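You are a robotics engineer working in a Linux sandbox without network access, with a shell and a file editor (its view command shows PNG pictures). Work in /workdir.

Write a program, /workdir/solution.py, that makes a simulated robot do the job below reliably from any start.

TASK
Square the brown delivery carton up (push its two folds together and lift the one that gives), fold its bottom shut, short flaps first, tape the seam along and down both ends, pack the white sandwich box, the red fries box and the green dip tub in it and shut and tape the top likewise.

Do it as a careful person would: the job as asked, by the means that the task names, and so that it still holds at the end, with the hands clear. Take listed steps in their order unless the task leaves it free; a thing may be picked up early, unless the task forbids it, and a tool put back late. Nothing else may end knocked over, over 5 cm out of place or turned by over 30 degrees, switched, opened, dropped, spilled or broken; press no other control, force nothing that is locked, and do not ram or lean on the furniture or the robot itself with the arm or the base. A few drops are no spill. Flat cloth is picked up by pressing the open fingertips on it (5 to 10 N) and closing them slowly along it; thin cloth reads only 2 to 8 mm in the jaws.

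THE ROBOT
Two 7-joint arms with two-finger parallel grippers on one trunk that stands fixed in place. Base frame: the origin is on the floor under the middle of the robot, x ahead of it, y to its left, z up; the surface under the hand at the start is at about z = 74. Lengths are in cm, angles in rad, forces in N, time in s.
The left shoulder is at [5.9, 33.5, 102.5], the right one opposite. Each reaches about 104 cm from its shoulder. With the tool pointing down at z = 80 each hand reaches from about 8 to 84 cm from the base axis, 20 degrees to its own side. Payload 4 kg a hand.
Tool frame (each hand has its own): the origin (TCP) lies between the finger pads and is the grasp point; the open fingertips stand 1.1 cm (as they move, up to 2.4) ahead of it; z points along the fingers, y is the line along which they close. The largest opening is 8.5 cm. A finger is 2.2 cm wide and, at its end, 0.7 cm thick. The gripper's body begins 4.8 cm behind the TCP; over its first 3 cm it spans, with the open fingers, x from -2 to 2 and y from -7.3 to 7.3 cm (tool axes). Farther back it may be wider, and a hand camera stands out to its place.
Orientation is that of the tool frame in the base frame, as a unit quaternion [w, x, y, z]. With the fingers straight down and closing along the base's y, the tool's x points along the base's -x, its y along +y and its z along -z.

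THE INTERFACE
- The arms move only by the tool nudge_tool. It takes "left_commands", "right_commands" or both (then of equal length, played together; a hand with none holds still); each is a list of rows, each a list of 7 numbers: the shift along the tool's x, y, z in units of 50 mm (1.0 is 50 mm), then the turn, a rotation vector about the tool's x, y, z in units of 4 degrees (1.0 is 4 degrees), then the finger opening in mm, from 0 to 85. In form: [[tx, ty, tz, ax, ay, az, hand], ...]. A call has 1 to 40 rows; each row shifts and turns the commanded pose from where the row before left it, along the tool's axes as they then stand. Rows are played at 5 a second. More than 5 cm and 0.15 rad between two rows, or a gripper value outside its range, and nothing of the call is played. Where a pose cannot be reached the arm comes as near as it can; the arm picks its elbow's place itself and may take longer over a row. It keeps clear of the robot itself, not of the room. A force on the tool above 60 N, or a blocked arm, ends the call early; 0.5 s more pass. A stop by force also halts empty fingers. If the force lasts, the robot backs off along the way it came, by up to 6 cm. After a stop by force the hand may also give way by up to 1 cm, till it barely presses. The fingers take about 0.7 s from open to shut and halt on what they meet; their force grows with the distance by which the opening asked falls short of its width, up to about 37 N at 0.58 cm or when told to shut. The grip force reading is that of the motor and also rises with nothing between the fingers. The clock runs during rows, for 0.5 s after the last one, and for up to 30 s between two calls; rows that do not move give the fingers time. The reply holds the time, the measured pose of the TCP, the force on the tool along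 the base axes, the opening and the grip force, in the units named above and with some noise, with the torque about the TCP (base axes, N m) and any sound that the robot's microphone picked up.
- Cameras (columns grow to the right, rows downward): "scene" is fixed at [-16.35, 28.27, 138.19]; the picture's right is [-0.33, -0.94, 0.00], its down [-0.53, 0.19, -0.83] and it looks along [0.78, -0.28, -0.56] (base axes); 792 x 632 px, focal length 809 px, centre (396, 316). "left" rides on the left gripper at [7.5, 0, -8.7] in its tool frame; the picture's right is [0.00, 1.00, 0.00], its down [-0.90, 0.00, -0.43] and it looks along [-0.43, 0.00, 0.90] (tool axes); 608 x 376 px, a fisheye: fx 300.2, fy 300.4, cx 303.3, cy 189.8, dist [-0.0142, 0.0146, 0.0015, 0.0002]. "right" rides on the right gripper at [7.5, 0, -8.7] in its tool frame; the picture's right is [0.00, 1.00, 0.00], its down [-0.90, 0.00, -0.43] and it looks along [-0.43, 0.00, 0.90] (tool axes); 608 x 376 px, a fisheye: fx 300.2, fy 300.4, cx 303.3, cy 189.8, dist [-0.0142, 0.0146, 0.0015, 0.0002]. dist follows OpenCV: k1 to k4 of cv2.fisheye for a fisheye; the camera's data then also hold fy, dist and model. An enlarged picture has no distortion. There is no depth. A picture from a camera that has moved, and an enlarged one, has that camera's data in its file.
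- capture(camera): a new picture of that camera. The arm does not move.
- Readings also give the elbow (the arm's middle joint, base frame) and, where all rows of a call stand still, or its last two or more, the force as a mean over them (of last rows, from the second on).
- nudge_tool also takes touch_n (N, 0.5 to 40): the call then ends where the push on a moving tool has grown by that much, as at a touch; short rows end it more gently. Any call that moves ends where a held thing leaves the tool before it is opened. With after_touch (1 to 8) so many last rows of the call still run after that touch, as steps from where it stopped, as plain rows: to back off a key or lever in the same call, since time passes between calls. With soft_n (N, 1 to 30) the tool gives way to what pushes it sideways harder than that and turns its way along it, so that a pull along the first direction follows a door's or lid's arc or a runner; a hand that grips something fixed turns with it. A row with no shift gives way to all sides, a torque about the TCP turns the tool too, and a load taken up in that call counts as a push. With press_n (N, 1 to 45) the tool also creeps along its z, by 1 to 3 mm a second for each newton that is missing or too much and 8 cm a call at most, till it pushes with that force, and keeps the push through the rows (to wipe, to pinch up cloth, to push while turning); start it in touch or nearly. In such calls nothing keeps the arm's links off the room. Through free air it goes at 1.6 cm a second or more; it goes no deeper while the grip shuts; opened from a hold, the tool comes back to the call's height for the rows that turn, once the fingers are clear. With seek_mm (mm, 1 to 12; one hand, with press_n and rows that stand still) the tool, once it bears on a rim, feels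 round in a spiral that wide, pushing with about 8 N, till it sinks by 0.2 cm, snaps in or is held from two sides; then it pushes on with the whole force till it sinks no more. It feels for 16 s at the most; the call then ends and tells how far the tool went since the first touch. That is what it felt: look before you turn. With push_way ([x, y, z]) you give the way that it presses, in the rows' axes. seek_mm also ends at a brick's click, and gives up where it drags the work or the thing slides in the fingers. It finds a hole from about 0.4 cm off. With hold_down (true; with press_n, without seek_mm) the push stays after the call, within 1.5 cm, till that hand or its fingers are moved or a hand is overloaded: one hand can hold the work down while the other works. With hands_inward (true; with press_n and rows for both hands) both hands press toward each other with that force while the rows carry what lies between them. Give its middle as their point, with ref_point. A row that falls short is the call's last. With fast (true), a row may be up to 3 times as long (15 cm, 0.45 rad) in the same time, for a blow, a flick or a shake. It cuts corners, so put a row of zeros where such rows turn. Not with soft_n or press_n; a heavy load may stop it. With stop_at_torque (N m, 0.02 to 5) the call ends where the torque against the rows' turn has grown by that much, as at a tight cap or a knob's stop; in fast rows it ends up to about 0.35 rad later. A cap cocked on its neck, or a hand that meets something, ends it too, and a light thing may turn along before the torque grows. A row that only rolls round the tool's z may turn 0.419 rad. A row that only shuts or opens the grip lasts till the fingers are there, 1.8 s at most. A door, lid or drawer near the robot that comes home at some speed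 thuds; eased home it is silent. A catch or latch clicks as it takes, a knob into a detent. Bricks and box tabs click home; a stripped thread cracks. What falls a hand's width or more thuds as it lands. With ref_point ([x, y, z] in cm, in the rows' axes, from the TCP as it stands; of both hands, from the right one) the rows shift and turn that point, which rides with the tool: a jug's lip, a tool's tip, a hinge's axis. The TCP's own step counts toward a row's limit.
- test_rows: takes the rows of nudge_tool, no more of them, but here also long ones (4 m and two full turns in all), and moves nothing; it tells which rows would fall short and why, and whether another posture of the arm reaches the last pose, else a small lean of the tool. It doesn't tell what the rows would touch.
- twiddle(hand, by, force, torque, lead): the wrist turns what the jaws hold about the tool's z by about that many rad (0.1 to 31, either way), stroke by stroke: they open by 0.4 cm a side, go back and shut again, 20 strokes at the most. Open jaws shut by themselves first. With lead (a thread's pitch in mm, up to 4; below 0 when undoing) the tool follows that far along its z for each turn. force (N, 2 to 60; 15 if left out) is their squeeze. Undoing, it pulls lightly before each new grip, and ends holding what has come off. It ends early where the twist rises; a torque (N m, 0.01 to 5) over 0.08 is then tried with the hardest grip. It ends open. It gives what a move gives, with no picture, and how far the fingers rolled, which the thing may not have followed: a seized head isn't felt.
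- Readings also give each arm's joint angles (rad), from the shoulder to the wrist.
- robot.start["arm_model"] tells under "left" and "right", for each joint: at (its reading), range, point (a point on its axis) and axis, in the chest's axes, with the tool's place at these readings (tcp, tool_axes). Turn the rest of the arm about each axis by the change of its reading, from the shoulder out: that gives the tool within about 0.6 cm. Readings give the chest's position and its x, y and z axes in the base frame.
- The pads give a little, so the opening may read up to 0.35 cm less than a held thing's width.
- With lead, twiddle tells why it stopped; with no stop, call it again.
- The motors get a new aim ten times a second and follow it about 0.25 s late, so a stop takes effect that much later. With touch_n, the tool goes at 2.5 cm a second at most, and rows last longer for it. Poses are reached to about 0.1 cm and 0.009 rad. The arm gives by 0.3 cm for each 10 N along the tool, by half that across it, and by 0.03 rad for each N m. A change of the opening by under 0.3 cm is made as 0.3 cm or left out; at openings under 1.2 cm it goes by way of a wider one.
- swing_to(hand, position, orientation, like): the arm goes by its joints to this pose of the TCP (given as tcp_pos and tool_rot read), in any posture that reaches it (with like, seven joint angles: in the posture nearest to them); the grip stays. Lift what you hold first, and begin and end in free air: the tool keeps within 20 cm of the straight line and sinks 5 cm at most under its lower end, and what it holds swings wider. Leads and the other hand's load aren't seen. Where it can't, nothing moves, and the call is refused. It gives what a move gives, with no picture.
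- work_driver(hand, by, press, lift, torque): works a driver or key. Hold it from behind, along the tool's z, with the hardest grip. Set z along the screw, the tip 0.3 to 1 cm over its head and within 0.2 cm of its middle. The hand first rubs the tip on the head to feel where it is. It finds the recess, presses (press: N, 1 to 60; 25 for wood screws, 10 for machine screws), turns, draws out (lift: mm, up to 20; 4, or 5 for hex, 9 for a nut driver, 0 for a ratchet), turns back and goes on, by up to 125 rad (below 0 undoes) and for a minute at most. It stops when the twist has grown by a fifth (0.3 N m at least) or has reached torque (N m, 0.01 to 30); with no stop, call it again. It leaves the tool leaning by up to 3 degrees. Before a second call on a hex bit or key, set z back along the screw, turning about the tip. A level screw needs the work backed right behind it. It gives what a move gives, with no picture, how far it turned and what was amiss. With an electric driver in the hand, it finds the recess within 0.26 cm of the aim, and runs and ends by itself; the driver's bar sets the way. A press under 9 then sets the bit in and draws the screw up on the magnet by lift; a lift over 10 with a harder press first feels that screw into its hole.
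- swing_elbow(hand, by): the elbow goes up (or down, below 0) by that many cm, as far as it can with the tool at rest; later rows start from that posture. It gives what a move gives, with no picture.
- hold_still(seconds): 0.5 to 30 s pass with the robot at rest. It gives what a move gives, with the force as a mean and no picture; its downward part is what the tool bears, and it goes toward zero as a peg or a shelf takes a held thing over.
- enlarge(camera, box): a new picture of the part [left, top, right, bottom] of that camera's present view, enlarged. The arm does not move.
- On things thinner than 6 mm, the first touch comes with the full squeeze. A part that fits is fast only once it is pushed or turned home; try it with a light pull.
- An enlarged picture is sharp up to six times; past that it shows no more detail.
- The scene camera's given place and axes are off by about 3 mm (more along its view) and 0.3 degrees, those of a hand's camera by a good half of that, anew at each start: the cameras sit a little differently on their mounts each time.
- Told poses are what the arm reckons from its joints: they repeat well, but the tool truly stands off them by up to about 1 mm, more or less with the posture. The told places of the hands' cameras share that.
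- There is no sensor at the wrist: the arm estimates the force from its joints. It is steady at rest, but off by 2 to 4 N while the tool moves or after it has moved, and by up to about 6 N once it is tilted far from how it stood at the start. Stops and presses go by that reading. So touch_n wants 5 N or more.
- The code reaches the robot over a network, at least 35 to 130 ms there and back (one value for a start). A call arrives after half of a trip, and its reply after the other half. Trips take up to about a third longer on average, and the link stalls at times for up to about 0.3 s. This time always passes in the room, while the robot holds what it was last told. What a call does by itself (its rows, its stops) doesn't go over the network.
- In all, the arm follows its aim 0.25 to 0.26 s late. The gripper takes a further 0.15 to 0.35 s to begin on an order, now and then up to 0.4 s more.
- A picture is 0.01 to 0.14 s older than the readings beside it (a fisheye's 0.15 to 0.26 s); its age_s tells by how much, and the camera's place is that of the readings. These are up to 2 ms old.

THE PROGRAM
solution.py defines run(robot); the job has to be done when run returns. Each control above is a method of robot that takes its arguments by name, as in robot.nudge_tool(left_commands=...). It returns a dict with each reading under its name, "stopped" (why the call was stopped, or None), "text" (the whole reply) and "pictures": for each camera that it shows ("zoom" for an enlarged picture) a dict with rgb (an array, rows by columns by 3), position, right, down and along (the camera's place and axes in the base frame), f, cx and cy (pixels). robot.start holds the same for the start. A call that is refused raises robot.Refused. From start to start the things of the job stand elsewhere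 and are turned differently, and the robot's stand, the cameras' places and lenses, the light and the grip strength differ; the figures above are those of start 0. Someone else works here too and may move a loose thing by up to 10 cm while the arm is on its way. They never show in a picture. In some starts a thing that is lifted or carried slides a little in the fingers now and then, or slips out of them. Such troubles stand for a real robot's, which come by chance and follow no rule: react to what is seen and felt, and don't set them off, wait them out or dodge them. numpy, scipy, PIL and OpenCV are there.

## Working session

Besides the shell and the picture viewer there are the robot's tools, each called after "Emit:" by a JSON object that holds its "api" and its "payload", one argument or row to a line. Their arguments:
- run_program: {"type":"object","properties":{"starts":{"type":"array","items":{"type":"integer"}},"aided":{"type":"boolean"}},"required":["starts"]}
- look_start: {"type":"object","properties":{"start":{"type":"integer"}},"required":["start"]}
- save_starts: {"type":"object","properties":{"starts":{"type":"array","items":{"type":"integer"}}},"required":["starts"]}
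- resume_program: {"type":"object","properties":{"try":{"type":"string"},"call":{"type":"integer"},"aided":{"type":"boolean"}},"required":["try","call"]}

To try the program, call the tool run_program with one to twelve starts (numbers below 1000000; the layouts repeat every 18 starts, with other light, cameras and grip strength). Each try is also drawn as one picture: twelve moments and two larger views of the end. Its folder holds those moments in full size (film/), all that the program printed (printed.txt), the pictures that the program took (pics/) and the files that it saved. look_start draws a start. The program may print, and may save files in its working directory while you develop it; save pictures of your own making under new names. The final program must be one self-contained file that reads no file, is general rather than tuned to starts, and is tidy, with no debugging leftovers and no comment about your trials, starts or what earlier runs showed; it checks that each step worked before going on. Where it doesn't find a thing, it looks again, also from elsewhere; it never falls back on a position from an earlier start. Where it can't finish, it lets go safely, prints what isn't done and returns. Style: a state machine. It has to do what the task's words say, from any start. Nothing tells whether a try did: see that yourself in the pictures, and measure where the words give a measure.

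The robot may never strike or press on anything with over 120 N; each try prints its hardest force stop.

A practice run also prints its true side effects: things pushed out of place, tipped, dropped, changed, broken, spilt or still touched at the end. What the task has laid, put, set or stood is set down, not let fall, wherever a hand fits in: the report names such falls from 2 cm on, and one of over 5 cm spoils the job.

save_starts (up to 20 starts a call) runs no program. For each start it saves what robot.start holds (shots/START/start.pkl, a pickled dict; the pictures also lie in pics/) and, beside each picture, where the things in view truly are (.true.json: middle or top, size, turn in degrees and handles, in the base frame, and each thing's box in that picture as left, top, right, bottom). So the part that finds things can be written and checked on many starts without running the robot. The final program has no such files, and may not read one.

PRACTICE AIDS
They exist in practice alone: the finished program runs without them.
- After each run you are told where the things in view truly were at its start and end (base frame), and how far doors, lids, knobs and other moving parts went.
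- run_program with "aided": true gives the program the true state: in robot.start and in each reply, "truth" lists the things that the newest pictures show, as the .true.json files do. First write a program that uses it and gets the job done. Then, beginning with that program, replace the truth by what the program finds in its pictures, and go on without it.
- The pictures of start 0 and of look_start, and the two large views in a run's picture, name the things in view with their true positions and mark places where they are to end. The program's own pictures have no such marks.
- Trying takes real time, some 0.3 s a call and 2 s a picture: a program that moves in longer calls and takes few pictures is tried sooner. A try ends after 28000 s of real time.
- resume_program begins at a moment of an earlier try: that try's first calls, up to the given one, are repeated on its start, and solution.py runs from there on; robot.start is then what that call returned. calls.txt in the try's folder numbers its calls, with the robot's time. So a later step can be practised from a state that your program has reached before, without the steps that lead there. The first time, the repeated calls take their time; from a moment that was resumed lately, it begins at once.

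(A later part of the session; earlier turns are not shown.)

```bash
cd /workdir && cat src/50_job.py
```

```text
# --------------------------------------------------------------------------------------------- job

class Roller:
    """The tape gun's roller on one face of the carton. A spot is its x, the gun's lean and its height over the top."""

    def __init__(self, job, spot, push):
        self.job, self.spot, self.push = job, spot, push
        self.unloaded = job.arms.force('right')
        self.land()

    def load(self):
        return (self.unloaded - self.job.arms.force('right')) @ self.job.box.R @ self.push

    def overloaded(self):
        return self.load() > 14 or self.job.arms.width('right') > HANDLE + 0.12

    def land(self):
        """Go on toward the card till tape is heard to come off, or the roller bears on it."""
        for _ in range(14):
            self.job.lead(step=0.5, hold=2, right=self.job.roller(self.spot))
            if self.load() > 8 or self.overloaded():
                return
            self.spot = self.spot + 0.25 * self.push
            if 'rip' in self.job.arms.heard:
                return
        raise Trouble('the roller does not meet the carton')

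    def roll(self, *strokes):
        """Roll on by strokes, pressing just so hard that tape comes off in each."""
        for stroke in strokes:
            self.job.lead(step=0.6, hold=2, right=self.job.roller(self.spot, self.spot + stroke))
            self.spot = self.spot + stroke
            if self.overloaded():
                self.spot = self.spot - 0.2 * self.push
            elif 'rip' not in self.job.arms.heard:
                self.spot = self.spot + 0.25 * self.push
                self.land()

    def lift(self, *offsets, to):
        """Leave the face and go round the corner."""
        self.job.lead(step=0.7, turn=5, hold=2, right=self.job.roller(*(self.spot + offset for offset in offsets), to))


class Job:
    """The state machine. Each state does one step, checks it and returns the next state."""

    ATTEMPTS, STEPS = 5, 100     # at the most: of one step, and in all
    COURSE = [(23, -10, -TAIL), (13, -32, -TAIL), (11, 8, 1), (-12, 28, 1), (-13, 58, -TAIL)]     # of the roller, in short

    def __init__(self, robot):
        self.robot = robot
        self.arms = Arms(robot, self.clearance)
        self.eyes = Eyes(robot, self.arms)
        self.box, self.shape = None, Shape(LYING, shear=FLAT)
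        self.bench = self.work = self.gun = self.gun_home = None
        self.food, self.packed = {}, {}     # places outside the carton and in it
        self.rolled, self.taped = False, set()
        self.setbacks = Counter()

    def run(self, state):
        for step in count():
            if not state:
                return
            if step == self.STEPS:
                state = self.give_up
            try:
                state = state()
            except (Trouble, self.robot.Refused) as trouble:
                print(f'{state.__name__}: {trouble}')
                state = self.recover(state, trouble)

    def recover(self, state, trouble):
        """Get clear of everything; then try the step again, or give up."""
        step = state.__name__, self.shape.turns, len(self.food)
        self.setbacks[step] += 1
        if isinstance(trouble, Slip) and trouble.thing == GUN:
            self.gun = Pose.on_table(*trouble.place.p[:2], self.gun.yaw, GUN_HEIGHT)
        elif isinstance(trouble, Slip):
            self.food[trouble.thing] = Pose.on_table(*trouble.place.p[:2], trouble.place.yaw)
        try:
            self.back_off()
        except (Trouble, self.robot.Refused) as more:
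            print(f'back_off: {more}')
        if state == self.give_up:
            return None
        if self.setbacks[step] >= self.ATTEMPTS:
            return self.give_up
        if state in (self.fetch_gun, self.tape, self.return_gun, self.push_gun, self.overturn_gun):
            return self.return_gun if self.arms.carrying['right'] else self.locate_gun
        if state in (self.check_square, self.draw_in, self.turn) and self.shape.turns == LYING:
            return self.square if state == self.check_square else self.check_square
        if state == self.inspect:
            return self.inspect if self.rolled else self.fetch_gun
        return self.locate_food if isinstance(trouble, Slip) else state

    # ------------------------------------------------------------------------------------- helpers

    @property
    def deck(self):
        return MIDDLE[self.shape.turns] + 5.3

    def room(self, points):
        """How far points are from the carton and from the leaflet."""
        corners = np.vstack(carton_model(self.shape)['brown'])
        beyond = np.abs(self.box.local(points) - (corners.max(0) + corners.min(0)) / 2) - np.ptp(corners, axis=0) / 2
        carton = np.linalg.norm(excess(beyond), axis=1) + np.minimum(beyond.max(1), 0)
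        return np.minimum(carton, self.bench.leaflet(points))

    def clearance(self, points):
        """The same, and from what lies low on the table or hangs high over it."""
        height = points[:, 2] - TABLE
        return np.minimum.reduce([self.room(points) if self.bench else height - 27, height - 5, 78 - height])

    def lead(self, **order):
        """Arms.move with the ways given in the carton's axes."""
        for hand in set(HANDS) & set(order):
            order[hand] = [self.box @ pose for pose in listed(order[hand])]
        return self.arms.move(**order)

    def rise(self, *hands, height):
        """Lift hands that are lower to that height over the table."""
        aims = {hand: self.arms.aim[hand] for hand in hands if self.arms.aim[hand].p[2] < TABLE + height}
        if aims:
            self.arms.move(**{hand: [within_reach(hand, aim.moved(share * (TABLE + height - aim.p[2]) * Z), REACH - 1)
                                     for share in (0.5, 1)] for hand, aim in aims.items()})

    def back_off(self):
        arms = self.arms
        arms.settle(*HANDS)
        if self.gun_upright():
            self.rise('right', height=self.deck + 23)
            self.lead(right=self.roller((20, 0, 5)))
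        for hand in HANDS:
            if not arms.carrying[hand] and arms.aim[hand].p[2] < TABLE + self.deck + 13:
                arms.set_fingers(hand, min(85, 10 * arms.width(hand) + 10))
                arms.shift(step=1, **{hand: -2.5 * arms.aim[hand].R[:, 2] + Z})
        self.rise(*(hand for hand in HANDS if arms.carrying[hand] != GUN), height=self.deck + 14)

    def close_in(self, name, place, find, ways, near=2.0):
        """Go to the start of the ways that suit a thing's place and look, till it is seen in that place."""
        for attempt in range(6):
            hovering = {hand: [within_reach(hand, way[0], REACH), *way[1:]] for hand, way in ways(place).items()}
            self.arms.travel(**hovering)
            seen = find(place)
            if seen and place.gap(seen)[0] < near and place.gap(seen)[1] < 4 * near:
                return seen
            place = seen or self.look_around(name, place, find, list(hovering))
            if name == CARTON:
                self.box = place
        raise Trouble(f'the {name} does not stay in one place')

    def look_around(self, name, place, find, hands):
        """Look for a thing again from higher up and from other sides."""
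        for offset in (vec(-8, 0, 0), vec(-4, 9, 0), vec(-4, -9, 0)):
            self.arms.travel(**{hand: overlooking(hand, place.p + offset - 16 * SIDE[hand] * (len(hands) - 1) * Y) for hand in hands})
            seen = find(place)
            if seen:
                return seen
        raise Trouble(f'the {name} is not to be seen')

    def find_carton(self, near=2.0, **ways):
        """Go to the start of ways given in the carton's axes and see where it stands."""
        self.box = self.close_in(CARTON, self.box, lambda guess: self.eyes.carton(guess, self.shape),
                                 lambda box: {hand: [box @ pose for pose in listed(way)] for hand, way in ways.items()}, near)

    def watch(self):
        """Turn both hands' cameras on the carton."""
        self.arms.travel(**{hand: within_reach(hand, self.box @ watching(hand, self.deck)) for hand in HANDS})

    def looks_like(self, *shapes):
        """Take on the likeliest of the shapes and tell if it is the first."""
        self.shape, self.box = self.eyes.likeliest(self.box, shapes)
        return self.shape == shapes[0]

    # ------------------------------------------------------------------------- finding and squaring

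    def survey(self):
        found = self.eyes.survey()
        for places in ([(55, 22), (72, -40)], [(62, 10), (60, -52)], [(45, 34), (62, -18)], None):
            missing = [name for name in (CARTON, GUN, *SIZE) if name not in found]
            if not missing:
                break
            if places is None:
                raise Trouble('not found: ' + ', '.join(missing))
            self.arms.travel(**{hand: overlooking(hand, place) for hand, place in zip(HANDS, places)})
            found = {**found, **self.eyes.survey()}
        self.box, self.gun = found.pop(CARTON), found.pop(GUN)
        self.food = {name: found[name] for name in SIZE}
        self.bench = Bench(self.box, self.eyes.table_edge(self.box), self.gun, self.food)
        return self.square

    def make_room(self):
        """Slide the flat to the right, for the left hand to fit in between it and the food."""
        tip = at_fold(-1, -10, 2.5, 12)
        self.find_carton(left=[tip.moved(8 * Z), tip])
        before = self.box
        self.lead(step=1.5, left=tip)
        self.lead(step=0.2, touch=7, left=tip.moved(-2.4 * Z))
        self.arms.shift(step=0.5, left=3.5 * before.R[:, 0])
        self.find_carton(near=5, left=tip.moved(vec(2, 0, 8)))
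        if before.local(self.box.p)[0] < 1:
            raise Trouble('the flat does not slide')
        return self.square

    def square(self):
        """Push the folds together, lift the right one, and work the creases till the walls stay square."""
        arms = self.arms
        self.looks_like(*(Shape(LYING, shear) for shear in (FLAT, 15, 30, 45, 60, 75, 90)))
        start = self.shape.shear
        if crowded(self.box, self.food):
            return self.make_room

        def slid(flat, angle):
            """The carton's place at an angle of its walls: it slides away from the food as they rise."""
            return flat.moved(np.interp(angle, [max(start, 25), 120], [0, self.bench.squaring_shift(flat, self.food)]) * flat.R[:, 0])

        def hands(flat, angles, gap=0.0, height=0.0):
            (lean, low), high = fold_posture(flat), wall_tilt(slid(flat, 135))
            ways = {'left': [], 'right': []}
            for angle in angles:
                tips = (at_folds(angle, lean, np.interp(angle, [30, 90], [low, high]), gap) if angle <= 90 else
                        at_walls(angle, high, np.interp(angle, [90, 105, 135], [17, 16.6, 15.8])))
                for hand, tip in zip(HANDS, tips):
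                    ways[hand].append(slid(flat, angle) @ tip.moved(height * Z))
            return ways

        def ahead(flat):
            hovers, ways = hands(flat, [start], 1.5, 10), hands(flat, [start, 90, 135])
            return {hand: hovers[hand] + ways[hand] for hand in HANDS}

        flat = self.box = self.close_in(CARTON, self.box, lambda guess: self.eyes.carton(guess, self.shape), ahead)
        arms.move(step=2, **hands(flat, [start], 1.5, 2.5))
        arms.move(step=1.2, hold=1, **hands(flat, [start], 1.5))
        arms.move(step=0.3, **hands(flat, [start]))
        for angles in ((15, 20), (25, 30), (35, 40), (45, 50), range(55, 91, 5), (91, 95, 100, 105), (110, 115, 120), (125, 130, 135)):
            if angles[-1] > start:
                arms.move(step=0.7, **hands(flat, [angle for angle in angles if angle > start]))
                self.box = slid(flat, angles[-1])
                if arms.squeeze(flat) > 32:
                    raise Trouble('the folds do not give')
        self.shape = Shape(LYING)
        arms.wait(10)
        self.lead(step=1, right=leaning(slid(flat, 135))[::-1])
        return self.check_square

    def check_square(self):
        self.watch()
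        if not self.looks_like(*(Shape(LYING, shear) for shear in (90, 60, 30, FLAT))):
            raise Trouble('the carton does not stay square')
        self.work = self.bench.work_place(BOTTOM_UP, self.food)
        return self.draw_in if overreach(self.box) else self.turn

    def draw_in(self):
        """Lean the carton to the end of its hinges and push it to the left, into the right hand's reach."""
        way, goal = leaning(self.box), self.box.moved(-(overreach(self.box) + 3.5) * self.box.R[:, 0])
        self.arms.travel(left=within_reach('left', goal @ watching('left', self.deck)), right=[self.box @ pose for pose in way])
        self.lead(step=1, right=way)
        self.box = goal
        self.lead(step=0.8, right=way[::-1])
        return self.check_square

    # ------------------------------------------------------------------------------------- turning

    def turn(self):
        """Give the carton a quarter turn away from the robot, on its way to the work place."""
        before, after = self.shape, Shape(self.shape.turns + 1)
        self.carry(self.box.toward(self.work, 0.5) if before.turns == BOTTOM_UP else self.work, 90)
        if before.turns == LYING:
            self.looks_like(after, before)
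        else:
            self.looks_like(after)
            self.shape = max(after, before, key=lambda shape: self.eyes.tails(self.box, shape.turns))
        if self.shape != after:
            raise Trouble('the carton has not turned')
        return {BOTTOM_UP: self.fold_short, ON_ITS_SIDE: self.turn, UPRIGHT: self.pack}[self.shape.turns]

    def carry(self, goal, angle):
        """Take the carton between both hands and set it down at the goal, turned by 0 or 90 degrees."""
        turns = self.shape.turns
        heights = MIDDLE[turns], MIDDLE[turns + angle // 90]
        offset = {ON_ITS_SIDE: -2 * Y, UPRIGHT: 2 * Z}.get(turns, 0 * Z)

        def hands(box, *stages):
            """Both ways through stages of share of the way, lift and gap."""
            tilts = [least_tilt(place, lambda tilt: pivot((height + 4) * Z, tilt, 3)) for place, height in zip((box, goal), heights)]
            ways = {'left': [], 'right': []}
            for share, lift, gap in stages:
                c, s = cos_sin(share * angle)
                middle = (heights[0] * c + heights[1] * s + lift) * Z + rot(X, -share * angle) @ offset
                place = box.toward(goal, share)
                ways['left'].append(place @ turner(middle, 15 + angle * (0.5 - share), gap))
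                ways['right'].append(place @ pivot(middle, tilts[0] + share * (tilts[1] - tilts[0]), gap))
            return ways

        def go(*stages, **order):
            self.arms.move(**hands(self.box, *stages), **order)

        aloft = [(share, 1.2 if angle else 2, -0.5) for share in np.linspace(0, 1, 13)]
< truncated lines 299-353 >
...er = [on_short_flaps(deck, height) for height in (12, 3, -1.5)] if side < 0 else watching('right', deck)
        self.find_carton(left=flap([rest], 40, 7) + flap([rest, 75]), right=holder)
        if self.put_right():
            return self.fold_long
        self.lead(step=2, left=flap([rest], 40, 7) + flap([rest], 40))
        arms.set_fingers('left', 0)
        if not 0.1 < arms.width('left') < 0.9:
            raise Trouble(f'the fingers missed the {name} flap')
        if side < 0:
            self.lead(step=1.5, hold=2, right=holder)
        self.lead(left=flap(range(rest + 5, 46, 5)))
        if side < 0:
            self.lead(step=2, right=[holder[0], holder[0].moved(12 * X)])
        self.lead(left=flap(range(50, 76, 5)))
        arms.wait(8)
        self.lead(left=flap(range(70, 39, -5)))
        arms.set_fingers('left', 30)
        self.lead(hold=1, left=flap([40], 40, 7))
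        if not self.looks_like(self.shape._replace(**{name: 38}), self.shape._replace(**{name: 5})):
            raise Trouble(f'the {name} flap has sprung back')
        return self.fold_long if self.shape.far < 30 else self.fetch_gun

    # -------------------------------------------------------------------------------------- taping

    def fetch_gun(self):
        arms = self.arms

        def way(gun):
            skew = gun_skew(gun)
            grip = (gun @ gun_grip(skew)).opened(55 + 0.4 * abs(skew))
            upright = [self.box @ taping(x, self.deck + z, lean) @ gun_grip() for x, lean, z in self.COURSE]
            lifted = within_reach('right', grip.moved(3 * Z), LADEN)
            return {'right': [grip.moved(7 * Z), grip] + upending(lifted, upright[0], self.room) + upright}

        if not self.rolled:
            arms.travel(left=[self.box @ pose for pose in holding(self.deck)])
        self.gun = self.close_in(GUN, self.gun, self.eyes.gun, way)
        self.gun_home = self.gun_home or self.gun
        self.take_handle(way(self.gun)['right'][1])
        arms.carrying['right'], arms.held['right'] = GUN, gun_grip()
        arms.move(step=0.7, right=[within_reach('right', arms.aim['right'].moved(lift * Z), LADEN) for lift in (1, 3)])
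        return self.return_gun if self.rolled else self.tape

    def lower(self, hand, tool, name):
        """Bring a hand down beside or round a thing, feeling for anything in its way."""
        if self.arms.move(step=0.5, hold=1, touch=7, **{hand: [over(tool, 5), tool]}):
            raise Trouble(f'the fingers do not get down beside the {name}')

    def take_handle(self, tool):
        self.lower('right', tool, GUN)
        self.arms.set_fingers('right', 0)
        if abs(self.arms.width('right') - HANDLE) > 0.25:
            self.arms.set_fingers('right', 70)
            raise Trouble('the fingers missed the handle')

    def locate_gun(self):
        """See how the gun lies. One that has fallen may have to be tipped over, turned round or turned over."""
        self.gun = self.look_around(GUN, self.gun, self.eyes.fallen_gun, ['right'])
        if on_edge(self.gun) or gun_turn(self.gun, self.room):
            return self.push_gun
        return self.fetch_gun if face_up(self.gun) else self.overturn_gun

    def push_gun(self):
        """Tip the gun onto its back, or push its handle round toward the hand."""
        way = toppling(self.gun) if on_edge(self.gun) else turning(self.gun, np.clip(gun_turn(self.gun, self.room), -90, 90))
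        self.arms.travel(right=[within_reach('right', way[0].moved(9 * Z), REACH), *way])
        self.lower('right', way[0], GUN)
        self.arms.move(step=0.5, hold=2, touch=15, right=way)
        self.rise('right', height=18)
        return self.locate_gun

    def overturn_gun(self):
        """Stand the gun on its nose by a grip that lets it swivel, roll it half round and lay it on its back."""
        def way(gun):
            up, down = overturning(gun)
            return {'right': [up[0].moved(9 * Z).opened(55), *up, *down]}

        arms = self.arms
        self.gun = self.close_in(GUN, self.gun, self.eyes.overturned_gun, way)
        up, down = overturning(self.gun)
        self.take_handle(up[0])
        arms.set_fingers('right', 10 * HANDLE - 3)
        arms.move(step=1, turn=6, right=up + down[:1])
        arms.move(step=0.5, hold=1, touch=15, right=down)
        self.release('right')
        self.rise('right', height=14)
        return self.locate_gun

    def gun_upright(self):
        return self.arms.carrying['right'] == GUN and (self.arms.aim['right'] @ self.arms.held['right'].inverse()).R[2, 2] < 0.5

    def roller(self, *spots):
        """The tool's poses for spots of the gun's roller: its x, the gun's lean, its height over the carton's top."""
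        return [taping(x, self.deck + z, lean) @ self.arms.held['right'] for x, lean, z in spots]

    def tape(self):
        """Hold the long flaps shut and roll the tape up the right end, along the seam and down the left end."""
        arms, deck = self.arms, self.deck
        arms.move(right=upending(arms.aim['right'], self.box @ self.roller(self.COURSE[0])[0], self.room))
        self.find_carton(left=holding(deck))
        self.lead(step=2, left=[on_long_flaps(deck, 12), on_long_flaps(deck, 7)])
        self.lead(step=1, left=on_long_flaps(deck, 0))
        self.lead(step=0.4, hold=3, left=on_long_flaps(deck, -2.2))

        self.lead(step=1.5, hold=2, right=self.roller((19, -32, -TAIL), (15.5, -32, -TAIL)))
        roller = Roller(self, vec(14.5, -32, -TAIL), -X)
        roller.roll(*[(0, 0, TAIL / 2 - 0.1)] * 2)
        roller.lift((1.5, 7, 0.4), (1.5, 22, 2.8), to=(11.4, 8, 2.6))
        roller = Roller(self, vec(11.4, 8, 2), -Z)
        roller.roll(*[(-2.8, 0, 0)] * 3)
        self.lead(step=0.7, left=on_long_flaps(deck, 2, 85))
        self.lead(left=[on_long_flaps(deck, 3, 0).moved(-3 * X), beside_seam(deck, 3)])
        self.lead(step=0.5, hold=3, left=[beside_seam(deck, 0), beside_seam(deck, -1.5)])
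        roller.roll(*[(-3, 4, 0)] * 5)
        roller.lift((-0.4, 2, 1.3), (-3, 12, 1.1), to=(-15.2, 58, -1))
        roller = Roller(self, vec(-14.5, 58, -1), X)
        roller.roll(*[(0, 0, 0.5 - TAIL / 2)] * 2)
        self.cut_tape(roller.spot)

        self.shape, self.rolled = Shape(self.shape.turns, short=90, near=90, far=90), True
        self.lead(step=1, left=beside_seam(deck, 4))
        self.lead(left=beside_seam(deck, 8).moved(-10 * X))
        return self.return_gun

    def cut_tape(self, spot):
        """Lean the blade onto the tape, then take the gun back over the carton."""
        for lean in (49, 45, 41, 37, 33):
            self.lead(turn=2, hold=2, right=self.roller((spot[0], lean, spot[2])))
            if self.arms.heard.endswith('snap'):
                break
        self.lead(step=0.7, right=self.roller((-16.5, lean, spot[2])))
        self.lead(right=self.roller((-17, 24, 4), (20, 0, 5)))

    def return_gun(self):
        arms = self.arms
        self.gun = gun_rest(self.gun_home)
        if self.gun_upright():
            lifted = within_reach('right', (self.gun @ gun_grip()).moved(4 * Z), LADEN)
            arms.move(right=upending(lifted, self.box @ self.roller(self.COURSE[0])[0], self.room)[::-1])
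        self.set_down('right', self.gun, 4)
        if not self.eyes.gun(self.gun):
            raise Trouble('the tape gun is not lying in its place')
        return self.inspect

    def inspect(self):
        """See that the flaps are shut and that the tape runs along the seam and down both ends."""
        self.watch()
        turns = self.shape.turns
        shut = self.looks_like(Shape(turns, short=90, near=90, far=90), Shape(turns, short=77, near=38, far=38))
        self.rolled = False
        if not shut or not self.eyes.taped(self.box, self.deck):
            raise Trouble('the tape does not cover the seam and both ends')
        self.taped.add(turns)
        if turns == UPRIGHT:
            return self.finish
        far = not all(choose_grip('right', name, self.food, self.box) for name in self.food)
        self.work = self.bench.work_place(UPRIGHT, self.food, far)
        return self.turn

    # ------------------------------------------------------------------------------------- packing

    def pack(self):
        """Put the next piece of food in; the left hand passes on what the right cannot reach."""
        arms, name = self.arms, next(iter(self.food))
        self.put_back()
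        self.put_right()
        if not choose_grip('right', name, self.food, self.box):
            self.pass_on(name)
        self.park('left')
        self.pick('right', name, 22, lambda held: self.box @ berths(name, held, self.packed)[0])
        lowered, final = (berth @ arms.held['right'] for berth in berths(name, arms.held['right'], self.packed))
        self.find_carton(right=[lowered.moved(21 * Z), lowered])
        self.lead(step=1.5, right=[lowered.moved(21 * Z), lowered.moved(7 * Z)])
        if not self.lead(step=0.5, touch=8, right=lowered.moved(0.5 * Z)):
            self.lead(step=0.4, hold=2, right=[final.moved(0.5 * Z), final])
        place = arms.pose('right') @ arms.held['right'].inverse()
        if place.p[2] - TABLE + SIZE[name][2] > self.deck - 0.5:
            raise Trouble(f'the {name} does not go in')
        self.release('right')
        self.food[name] = Pose.on_table(*place.p[:2], place.yaw, place.p[2] - TABLE)
        arms.move(step=2, hold=1, right=arms.aim['right'].moved((TABLE + 22 - place.p[2]) * Z))
        return self.locate_food

    def locate_food(self):
        """See whether the piece of food that was held last lies in the carton, or where else."""
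        name = next(iter(self.food))
        guess, find = self.food[name], lambda place: self.eyes.food(name, place)
        hand = min(HANDS, key=lambda hand: self.arms.pose(hand).gap(guess)[0])
        seen = self.food[name] = find(guess) or self.look_around(name, guess, find, [hand])
        if outside(self.box.local(seen.p), HALF_LENGTH, HALF_WIDTH) < -1.5:
            self.packed[name] = self.box.inverse() @ self.food.pop(name)
        elif self.bench.off_board(seen.p) < 0:
            self.food[name] = Pose.on_table(*seen.p[:2], seen.yaw, BOARD)
        return self.pack if self.food else self.fold_short

    def park(self, hand):
        self.arms.travel(**{hand: parked(hand)})

    def pass_on(self, name):
        def spot(held):
            turns = range(0, 360, 15 if name == TUB else 180)
            return min((self.bench.spot(self.box) @ Pose(0 * X, rot(Z, turn)) for turn in turns),
                       key=lambda place: awkwardness('left', place @ held, self.box))

        self.arms.travel(right=within_reach('right', self.box @ watching('right', self.deck)))
        self.pick('left', name, 8, spot)
        place = spot(self.arms.held['left'])
        self.set_down('left', place)
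        self.food[name] = place

    def pick(self, hand, name, lift, goal):
        """Take a piece of food and lift it, in a posture that suits the place to which a grip takes it."""
        arms = self.arms

        def grip(place):
            self.food[name] = place
            choice = choose_grip(hand, name, self.food, self.box)
            if not choice:
                raise Trouble(f'the {hand} hand does not reach the {name}')
            return choice

        def way(place):
            turned, held = grip(place)
            aloft = [within_reach(hand, (end @ held).moved(lift * Z)) for end in (turned, goal(held))]
            return {hand: [over(turned @ held, 8).opened(78), turned @ held, *aloft, goal(held) @ held]}

        place = self.close_in(name, self.food[name], lambda guess: self.eyes.food(name, guess), way)
        others = {other: self.eyes.food(other, guess) or guess for other, guess in self.food.items() if other != name}
        self.food.update(others)
        self.food[name], held = grip(place)
        tool = self.food[name] @ held
        if jostling(tool, others) > 0.2:
            self.draw_aside(hand, name, tool, others)
            raise Trouble(f'the {name} stood too close to its neighbour')
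        arms.travel(**{hand: [over(tool, 5), *way(self.food[name])[hand][1:]]})
        self.lower(hand, tool, name)
        if not arms.grasp(hand, SIZE[name][1], 5):
            arms.set_fingers(hand, 78)
            raise Trouble(f'the fingers missed the {name}')
        arms.carrying[hand], arms.held[hand] = name, held
        arms.shift(step=0.7, **{hand: 2 * Z})
        self.rise(hand, height=tool.p[2] - TABLE + lift)

    def draw_aside(self, hand, name, tool, others):
        """Slide a piece of food away from the others with shut fingers on its top."""
        arms, place = self.arms, self.food[name]
        shift = min((3 * side * place.R[:, 1] for side in (-1, 1)), key=lambda shift: jostling(tool.moved(shift), others))
        tip = pushing(tool.R, place.point(SIZE[name][2] * Z) - 0.4 * shift, -Z)
        arms.move(hold=3, **{hand: over(tip, 3)})
        arms.move(step=0.2, touch=6, **{hand: tip.moved(-1.5 * Z)})
        arms.move(step=0.4, **{hand: [arms.aim[hand].moved(share * shift - 0.15 * Z) for share in (0, 1)]})
        self.food[name] = place.moved(shift)

    def set_down(self, hand, place, height=7):
        """Put what a hand carries at the place and lift the hand off it."""
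        arms = self.arms
        tool, reach = place @ arms.held[hand], LADEN if arms.carrying[hand] == GUN else REACH
        arms.travel(**{hand: [within_reach(hand, tool.moved(height * Z), reach), tool]})
        arms.move(step=1.2, **{hand: within_reach(hand, tool.moved(3 * Z), reach)})
        arms.move(step=0.5, hold=2, touch=12, **{hand: [tool.moved(0.8 * Z), tool.moved(0.4 * Z), tool]})
        self.release(hand)
        tool = arms.aim[hand]
        arms.move(step=1.5, hold=1, **{hand: [over(tool, 3), within_reach(hand, over(tool, 7), REACH)]})

    def put_back(self):
        """Set down what the hands hold where it came from."""
        for hand, thing in self.arms.carrying.items():
            if thing:
                self.set_down(hand, gun_rest(self.gun_home) if thing == GUN else self.food[thing])

    def release(self, hand):
        self.arms.carrying[hand] = None
        self.arms.set_fingers(hand, max(50, 10 * self.arms.width(hand) + 8))

    # -------------------------------------------------------------------------------------- ending

    def finish(self):
        self.arms.travel(**{hand: parked(hand) for hand in HANDS})
        print('The carton is packed and taped.')

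    def give_up(self):
        """Set down what the hands hold and tell what is left to do."""
        steps = {'squaring the carton': self.work, 'taping its bottom': BOTTOM_UP in self.taped,
                 'packing it': self.bench and not self.food, 'taping its top': UPRIGHT in self.taped}
        print('Not done: ' + (', '.join(step for step, done in steps.items() if not done) or 'tidying up'))
        self.put_back()


def run(robot):
    job = Job(robot)
    job.run(job.survey)
```

```bash
cd /workdir && cat src/40_poses.py
```

```text
# ---------------------------------------------------------------- tool poses, in the carton's axes

def fingertips(axes, point, corner):
    """Shut fingers with one corner or edge of their end at the point."""
    return Pose(point - axes @ vec(1.1 * corner[0], 0.7 * corner[1], 2.3), axes, 0)


def pushing(axes, point, push):
    """Shut fingers with the part of their end that leads a push at the point."""
    return fingertips(axes, point, np.clip(8 * push @ axes, -1, 1))


def at_fold(side, x, z, lean, tilt=25):
    """A fingertip's corner against the left (-1) or right (1) end of the carton as it is squared."""
    return fingertips(rot(X, tilt) @ rot(Y, side * lean) @ aimed(-Z, Y), vec(x, 0, z), (-1, -side))


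def fold_posture(flat):
    """Lean and tilt with which the right hand reaches the flat's right fold."""
    postures = [(10, 25), (10, 35), (10, 45), (6, 45), (2, 45), (-3, 45), (-3, 52)]
    return next((p for p in postures if stretch('right', flat @ at_fold(1, 31, 4, *p)) < REACH - 1), postures[-1])


def at_folds(angle, lean, tilt, gap=0.0):
    """Left and right fingertip at the folds of the lying carton, whose walls stand at an angle of up to 90."""
    c, s = cos_sin(angle)
    push = np.interp(angle, [FLAT, 15, 30, 50, 90], [0.6, 1.2, 0.9, 0.3, 0])
    return (at_fold(-1, -11.8 - gap, np.interp(angle, [FLAT, 40, 90], [0.42, 0.45, 0.9]), np.interp(angle, [FLAT, 15, 40, 90], [12, 14, 16, 32])),
            at_fold(1, 12 + 17 * c - push + 1.3 * gap, 0.32 + 17 * s, np.interp(angle, [15, 90], [lean, 16]), tilt))


def at_walls(angle, tilt, up):
    """The same for angles from 90 on: the left one is low on its wall, the right one so far up on its own."""
    c, s = cos_sin(angle)
    return (at_fold(-1, -12 + 4 * c - 0.4 * s, 0.4 + 4 * s + 0.4 * c, np.interp(angle, [90, 135], [45, 70])),
            at_fold(1, 12 + up * c + 0.4 * s, 0.4 + up * s - 0.4 * c, 16, tilt))


def least_tilt(box, pose, reach=REACH - 3):
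    """The least tilt toward the robot with which the right arm reaches a pose."""
    return next((tilt for tilt in range(25, 60, 5) if stretch('right', box @ pose(tilt)) < reach), 60)


def wall_tilt(box):
    return least_tilt(box, lambda tilt: at_walls(90, tilt, 17)[1].moved(X), REACH)


def leaning(box):
    """The right fingertip's way down beside the lying carton and on with its wall, as far as that leans."""
    way = [at_walls(angle, wall_tilt(box), 15.8)[1] for angle in range(90, 131, 10)]
    return [way[0].moved(vec(1.5, 0, 3)), way[0].moved(1.5 * X), *way]


def turner(middle, roll, gap):
    """Both left fingertips on the left wall, the hand rolled toward the robot about the carton's length."""
    c, s = cos_sin(55)
    inward = rot(X, roll) @ -Z
    axes = aimed(c * X + s * inward, -X)
    return Pose(middle - (HALF_LENGTH + gap) * X - axes @ vec(-1.1, 0, 1.87), axes, 60)


def pivot(middle, tilt, gap):
    """One right fingertip's corner on the right wall, for the carton to turn about."""
    axes = rot(X, tilt) @ rot(Y, 28) @ aimed(-Z, X) @ rot(Z, 12)
    return pushing(axes, middle + (HALF_LENGTH + gap) * X, -X)


def overreach(box):
    """How far the lying carton has to go to the left for the right hand to take it."""
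    return next((back for back in range(12) if stretch('right', box @ pivot(vec(-back, 0, 12), 60, 4)) < REACH), 12)


def at_short_flap(side, deck, angle):
    """Shut fingers behind a short flap that is folded in by the angle."""
    c, s = cos_sin(angle)
    along, push = vec(-side * s, 0, c), vec(-side * c, 0, -s)
    lean, tilt = np.interp(angle, [0, 60, 130], [12, 18, 12]), np.interp(angle, [0, 90], [28, 17])
    axes = rot(X, tilt) @ rot(Y, side * lean) @ aimed(-Z, X)
    return pushing(axes, vec(side * 12.15, 1.2, deck - 0.6) + 6.3 * along - 0.2 * push, push)


def on_short_flaps(deck, height):
    """Open fingers with a tip over each short flap, beside the far wall."""
    axes = rot(X, 12) @ aimed(-Z, Y)
    return Pose(vec(0, 5.7, deck + height) - 1.1 * axes[:, 2], axes, 85)


def at_long_flap(side, deck, angle, grip, back=0.0):
    """Fingers astride the left end of the near (-1) or far (1) long flap, folded in by the angle."""
    c, s = cos_sin(angle)
    along = vec(0, -side * s, c)
    place = vec(-11.8 - back, side * 8.7, deck - 0.2) + 6.6 * along
    return Pose(place, aimed(X - 0.27 * along, along), grip)


def on_long_flaps(deck, height, grip=80):
    """Open fingers with a tip over each long flap."""
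    axes = rot(Y, -40) @ aimed(-Z, X)
    return Pose(vec(-5.5, 0, deck + height) - axes @ vec(-1.1, 0, 1.3), axes, grip)


def beside_seam(deck, height):
    """Shut fingers on the far flap, out of the tape gun's way."""
    axes = rot(Z, -32) @ rot(Y, -47) @ aimed(-Z, X)
    return pushing(axes, vec(-6.5, 6.2, deck + height), -Z)


def holding(deck):
    """The left hand's way while the tape is laid, in short."""
    return [on_long_flaps(deck, 12), on_long_flaps(deck, 0), beside_seam(deck, 0)]


def watching(hand, deck):
    """A camera on the carton from beyond the hand's end of it."""
    if hand == 'left':
        return Pose(vec(-23, -2, deck + 7), aimed(vec(1, 0.1, -0.4), Z), 85)
    return Pose(vec(18, -5, deck + 12), rot(X, 25) @ rot(Y, 20) @ aimed(-Z, X), 85)


def overlooking(hand, point):
    """In the base's axes: a camera high over the point."""
    return within_reach(hand, Pose(vec(point[0] - 6, point[1], TABLE + 36), rot(Y, -30) @ aimed(-Z, X), 85))


def parked(hand):
    """In the base's axes: a hand out of the other's way."""
    return Pose(vec(42, -48 * SIDE[hand], TABLE + 36), rot(Y, -15) @ aimed(-Z, X))


def taping(x, z, lean):
    """The gun over the seam with its roller at the place, the handle leaning leftward by the angle."""
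    axes = rot(Y, -lean) @ np.column_stack([-Z, X, -Y])
    return Pose(vec(x, 0, z) - axes @ ROLLER, axes)


def gun_grip(skew=0.0):
    """The tool on the handle, in the gun's axes."""
    return Pose(GUN_GRIP, rot(Z, skew) @ aimed(X - Z, -X))


def upending(lying, upright, room):
    """The tool's way from the lying gun to the upright one: a low half roll, made where there is room for it."""
    balls = placed(thing_balls(GUN), gun_grip().inverse())

    def low(pose):
        height = (pose @ gun_grip().inverse()).point([ROLLER, 0 * X])[:, 2].min() - TABLE
        return within_reach('right', pose.moved((7 - height) * Z), LADEN)

    def way(detour):
        half = Pose((lying.p + upright.p) / 2 + detour, upright.R @ rot(Z, 90))
        return [low(a.toward(b, share)) for a, b in ((lying, half), (half, upright)) for share in (0.25, 0.5, 0.75, 1)][:-1]

    def cost(detour):
        swept = np.vstack([placed(balls, pose) for pose in way(detour)])
        return np.sum(excess(2.5 + swept[:, 3] - room(swept[:, :3])) ** 2) + 0.1 * detour @ detour

    return [lying, *way(min((vec(x, y, 0) for x, y in product(range(-12, 13, 3), repeat=2)), key=cost)), upright]


def gun_skew(gun):
    """The least skew of the fingers on the handle with which the right arm reaches it."""
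    return min(range(-39, 40, 3), key=lambda skew: abs(skew) + 20 * excess(stretch('right', gun @ gun_grip(skew)) - REACH - 1))


def gun_rest(home):
    """The place nearest to the gun's own at which the right arm can lay it down."""
    def cost(place):
        distance, angle = place.gap(home)
        return distance ** 2 + (angle / 6) ** 2 + 30 * excess(stretch('right', place @ gun_grip()) - REACH - 0.5)

    middle = vec(-3.65, -0.9, 0)
    return min((home @ Pose(middle + vec(x, y, 0) - rot(Z, turn) @ middle, rot(Z, turn))
                for x, y, turn in product(range(-4, 5), range(-4, 5), range(-24, 25, 3)) if x * x + y * y <= 16), key=cost)


def face_up(gun):
    return gun.R[2, 2] > 0.5


def on_edge(gun):
    return abs(gun.R[2, 2]) < 0.5


def spun(gun, angle):
    return gun._replace(R=rot(Z, angle) @ gun.R)


def overturning(gun):
    """The tool's way from the handle's end of a gun on its face: up about the nose, half round, and down again."""
    end = Pose.on_table(*gun.point(GUN_END)[:2], gun.yaw)
    axes = rot(Y, -35) @ aimed(-Z, X)
    arc = [end @ Pose(vec(27 - 27 * c, 0, 2.4 + 27 * s), axes) for c, s in map(cos_sin, range(0, 67, 11))]
    top = within_reach('right', arc[-1])
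    drawn = top.p - arc[-1].p
    up = [pose.moved(share * drawn) for pose, share in zip(arc, np.linspace(0, 1, len(arc)))]
    down = [pose.moved(drawn + share * (0.7 * Z - 3 * end.R[:, 0])) for pose, share in zip(arc[::-1], np.linspace(0, 1, len(arc)))]
    return up + [top @ Pose(0 * X, rot(Z, 90))], [pose @ Pose(0 * X, rot(Z, 180)) for pose in down]


def poke(point, bias=0 * X):
    """Shut right fingers with their tip at the point, leaning toward the shoulder as far as the arm's reach needs."""
    outward = unit(unit((point - SHOULDER['right']) * vec(1, 1, 0)) + bias)
    tools = [fingertips(aimed(s * outward - c * Z, outward), point, (0, 0)) for c, s in map(cos_sin, range(10, 51, 5))]
    return next((tool for tool in tools if stretch('right', tool) < REACH - 3), tools[-1])


def toppling(gun):
    """The fingertip's way that tips a gun that stands on edge onto its back."""
    face = gun.R[:, 2]
    return [poke(gun.p + 3.5 * Z + gap * face, -0.5 * face) for gap in (6.5, 3, 0, -3.5)]


def turning(gun, turn):
    """The fingertip's way that pushes the lying gun round, as far out on the handle as the arm reaches."""
    side = np.sign(turn)
    for lever in (15, 12, 9):
        places = [spun(gun, angle) for angle in np.linspace(-side * 300 / lever, turn, 10)]
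        way = [poke(place.point(vec(-lever, GUN_END[1], 0)) + 2.3 * side * np.cross(Z, place.R[:, 0]) - 0.4 * Z) for place in places]
        if max(stretch('right', tool) for tool in way) < REACH:
            break
    return way


def hindrance(tools, width, room, spare=0):
    """How far poses of the right hand lie out of its reach or in other things."""
    reach = np.array([stretch('right', tool) for tool in tools])
    balls = np.vstack([placed(hand_balls(width), tool) for tool in tools])
    return excess(spare + np.max([*(reach - REACH - 2), *(FOLDED - reach), *(balls[:, 3] - room(balls[:, :3]))]))


def gun_turn(gun, room):
    """The least turn of the lying gun after which the right hand can take it, or 0 if it can as it is."""
    def taking(turn, spare):
        place = spun(gun, turn)
        return hindrance([place @ gun_grip(gun_skew(place))] if face_up(gun) else sum(overturning(place), []), 5.5, room, spare)

    def cost(turn):
        return abs(turn) + 20 * taking(turn, 5) + 100 * hindrance(turning(gun, turn), 0, room, 1)

    return min((turn for turn in range(-240, 241, 15) if turn), key=cost) if taking(0, 0) else 0


def food_grip(name, pitch, roll=0.0, skew=0.0, along=0.0):
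    """The tool on a piece of food, in its axes: origin under its middle, x along its length."""
    return Pose(vec(along, 0, SIZE[name][2] - 0.8), rot(Z, skew) @ rot(X, roll) @ rot(Y, -pitch) @ aimed(-Z, X))


def over(tool, height):
    """The tool raised in the plane between its fingers."""
    return tool.moved(height * unit(Z - tool.R[2, 1] * tool.R[:, 1]))


def key_poses(turns):
    """The poses that stretch the arms most while the carton stands with one of its ends up."""
    deck, middle = MIDDLE[turns] + 5.3, vec(0, 0, MIDDLE[turns])
    poses = [('left', turner(middle, -30, 3)), ('left', at_short_flap(-1, deck, 130)),
             ('left', at_long_flap(1, deck, 0, 0)), ('left', at_long_flap(-1, deck, 0, 0, 7)),
             ('left', on_long_flaps(deck, 8)), ('left', beside_seam(deck, 3)),
             ('right', pivot(middle, 35, 3)), ('right', at_short_flap(1, deck, -20)),
             ('right', on_short_flaps(deck, 8))]
    poses += [('right', taping(x, deck + z, lean) @ gun_grip()) for x, z, lean in ((16, -2, -32), (-14, -6, 58))]
    if turns == UPRIGHT:
        poses.append(('right', Pose(vec(4, -1, deck + 10), rot(X, 8) @ aimed(-Z, Y))))
    return poses


class Bench:
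    """The free part of the table, and the choice of places on it."""

    SPOTS = [vec(-23.5, y, 0) for y in (-3, 1, 5, 9)]   # beside the carton, for handing food on

    def __init__(self, flat, edge, gun, food):
        self.flat, self.edge, self.gun = flat, edge, gun
        points = np.array([place.p for place in food.values()])
        row = np.linalg.svd(points[:, :2] - points[:, :2].mean(0))[2][0]
        self.board = Pose.on_table(*points[:, :2].mean(0), heading(row))

    def room(self, points):
        """Clearance from the table's edge, from the board, from the leaflet and from the hand on the gun."""
        return np.minimum.reduce([self.edge.local(points)[..., 1], self.off_board(points), 18.5 - self.flat.local(points)[..., 1],
                                  outside(self.gun.local(points) - GUN_GRIP, 25, 14)])

    def off_board(self, points):
        return outside(self.board.local(points), 14.3, 9.3)

    def leaflet(self, points):
        """Distance of points from the space behind the flat, where the leaflet leans."""
        x, y, z = self.flat.local(points).T
        return np.maximum.reduce([0.55 * z - 0.83 * (y - 18.5), z - 27, np.abs(x - 9) - 24])

    def squaring_shift(self, flat, food):
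        """How far the flat has to go to the right for the left hand to keep off the board and the food."""
        things = [(self.board, (28.6, 18.6, BOARD)), *((place, SIZE[name]) for name, place in food.items())]
        balls = placed(hand_balls(0), at_walls(135, 0, 0)[0])
        for shift in range(17):
            points = [(place.local(flat.point(balls[:, :3] + shift * X)), size) for place, size in things]
            gaps = [np.hypot(excess(outside(p, length / 2, width / 2)), excess(p[:, 2] - height)) for p, (length, width, height) in points]
            if np.all(gaps > balls[:, 3] - 0.8):
                break
        return shift

    def work_place(self, turns, food, with_spot=False):
        """Where the carton stands best for both arms."""
        x, y, yaw = (a.ravel() for a in np.meshgrid(np.arange(40., 80), np.arange(-40., 15), np.arange(-110., -20, 3)))
        c, s = cos_sin(yaw)

        def at(p):
            return np.stack([x + c * p[0] - s * p[1], y + s * p[0] + c * p[1], np.full_like(x, TABLE + p[2])], -1)

        def tightest(middle, half_x, half_y):
            ring = [middle + vec(i * half_x, j * half_y, 0) for i, j in product((-1, 0, 1), repeat=2) if i or j]
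            return np.min([self.room(at(point)) for point in ring], 0)

        cost = 0.002 * (yaw + 65) ** 2 + 3 * excess(3.5 - tightest(0 * X, HALF_LENGTH, HALF_WIDTH)) ** 2
        for hand, pose in key_poses(turns):
            own, other = (np.linalg.norm(at(pose.wrist) - SHOULDER[h], axis=1)
                          for h in (HANDS if hand == 'left' else HANDS[::-1]))
            cost += 0.1 * excess(own - 62) ** 2 + 2 * excess(own - 68) ** 2
            cost += 0.3 * excess(34 - own) ** 2 + 0.3 * excess(28 - other) ** 2
        deck = MIDDLE[turns] + 5.3
        left, right = (at(pose.wrist) - SHOULDER['left'] for pose in (beside_seam(deck, 0), taping(-14, deck - 5, 58) @ gun_grip()))
        cost += 0.15 * excess(12 - np.cross(right, left)[:, 2] / np.hypot(*left.T[:2])) ** 2
        for place in food.values():
            dx, dy = place.p[0] - x, place.p[1] - y
            distance = outside(np.stack([c * dx + s * dy, c * dy - s * dx], -1), HALF_LENGTH, HALF_WIDTH)
            cost += excess(14 - distance) ** 2
        if with_spot:
            cost += 2 * excess(2.5 - np.max([tightest(spot, 2.8, 6.8) for spot in self.SPOTS], 0)) ** 2
        best = cost.argmin()
        return Pose.on_table(x[best], y[best], yaw[best])

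    def spot(self, box):
        """The freest place beside the carton for a piece of food, its length across the carton."""
        ring = np.array([vec(2.8 * i, 6.8 * j, 0) for i, j in product((-1, 0, 1), repeat=2)])
        best = max(self.SPOTS, key=lambda spot: min(self.room(box.point(spot + ring)).min(), 4) - 0.02 * abs(spot[1]))
        return box @ Pose(best, rot(Z, 90))


def crowded(flat, food):
    """Whether food stands where the left hand's knuckle goes as the flat is squared."""
    knuckle = flat.point(vec(-19.5, -2.5, 0))
    return any(outside(place.local(knuckle), SIZE[name][0] / 2, SIZE[name][1] / 2) < 2 for name, place in food.items())


def berths(name, held, packed):
    """In the carton's axes: where a piece of food is lowered and let go, beside the others or else on top."""
    axes = rot(Z, 0 if name == TUB else 90)
    knuckles = (Pose(0 * X, axes) @ held).point([vec(0, y, z) for y in (-7.1, 7.1) for z in (-4, -9)])[:, 0]

    def berth(x, y=0.0):
        return Pose(vec(np.clip(x, -11.5 - knuckles.min(), 11.5 - knuckles.max()), y, FLOOR), axes)

    for lowered, final in STOWAGE[name]:
        under = [place for other, place in packed.items()
                 if abs(place.p[0] - berth(lowered).p[0]) < np.abs(place.R[0]) @ SIZE[other] / 2 + 3.0]
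        if not under:
            return berth(lowered), berth(final)
    return [berth(under[0].p[0], np.clip(under[0].p[1], -1, 1))] * 2


def awkwardness(hand, tool, box):
    """What a tool pose costs in reach, in roll of the wrist and in nearness to the carton."""
    body = np.array([vec(9.8, 0, -8.4), vec(-5.4, 0, -10), vec(0, 7.4, -5), vec(0, -7.4, -5), vec(-4.5, 0, -18)])
    reach = stretch(hand, tool.moved(2 * Z))
    spin = abs(wrap(tool.yaw - heading(tool.wrist - SHOULDER[hand])))
    crowding = excess(2.5 - outside(box.local(tool.point(body)), HALF_LENGTH, HALF_WIDTH).min())
    beyond = excess(reach - REACH - 2 * (hand == 'left')) + excess(FOLDED - reach) + excess(spin - 145)
    return 0.03 * spin + 8 * crowding + excess(reach - 66) ** 2 / 2 + excess(36 - reach) + (1000 + beyond) * (beyond > 0)


FINGERS = np.vstack([np.linspace(vec(x, side * a, b), vec(x, side * c, d), 5) for x, side in product((-1.3, 1.3), (-1, 1))
                     for a, b, c, d in ((4.6, 1.3, 4.9, -2), (4.9, -2, 7.3, -3.6), (7.4, -4.2, 7.5, -8.5))])


def jostling(tool, food):
    """How deep the backs of the open fingers would reach into pieces of food."""
    depths = [0.0]
    for name, place in food.items():
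        (length, width, height), points = SIZE[name], place.local(tool.point(FINGERS))
        depths.append(np.minimum(-outside(points, length / 2, width / 2), height - points[:, 2]).max() + 0.3)
    return max(depths)


def choose_grip(hand, name, food, box):
    """The most upright grip that is free, as the food's place (turned to suit) and the tool on it; or None.

    The right hand has only those grips with which it fits into the carton."""
    if name == TUB:
        grips = [(pitch, 0, 0, 0) for pitch in ([36] if hand == 'right' else [15, 25, 36, 45])]
    elif hand == 'right':
        grips = [(pitch, roll, 0, min(0.18 * pitch - 2.2, 0)) for pitch, roll in product(range(0, 16, 5), range(-8, 9, 4))]
    else:
        grips = list(product(range(0, 41, 10), range(-24, 25, 3), (0, -8, 8), (0, -2.5, -4.5)))
    options, others = [], {other: place for other, place in food.items() if other != name}
    for turn, (pitch, roll, skew, along) in product(range(0, 360, 15 if name == TUB else 180), grips):
        turned, grip = food[name] @ Pose(0 * X, rot(Z, turn)), food_grip(name, pitch, roll, skew, along)
        cost = 0.3 * abs(pitch - 5) + abs(roll) + 0.6 * abs(skew) + abs(along) + awkwardness(hand, turned @ grip, box)
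        if cost < 1000:
            options.append((cost + 100 * jostling(turned @ grip, others), turned, grip))
    return min(options, key=lambda option: option[0])[1:] if options else None
```

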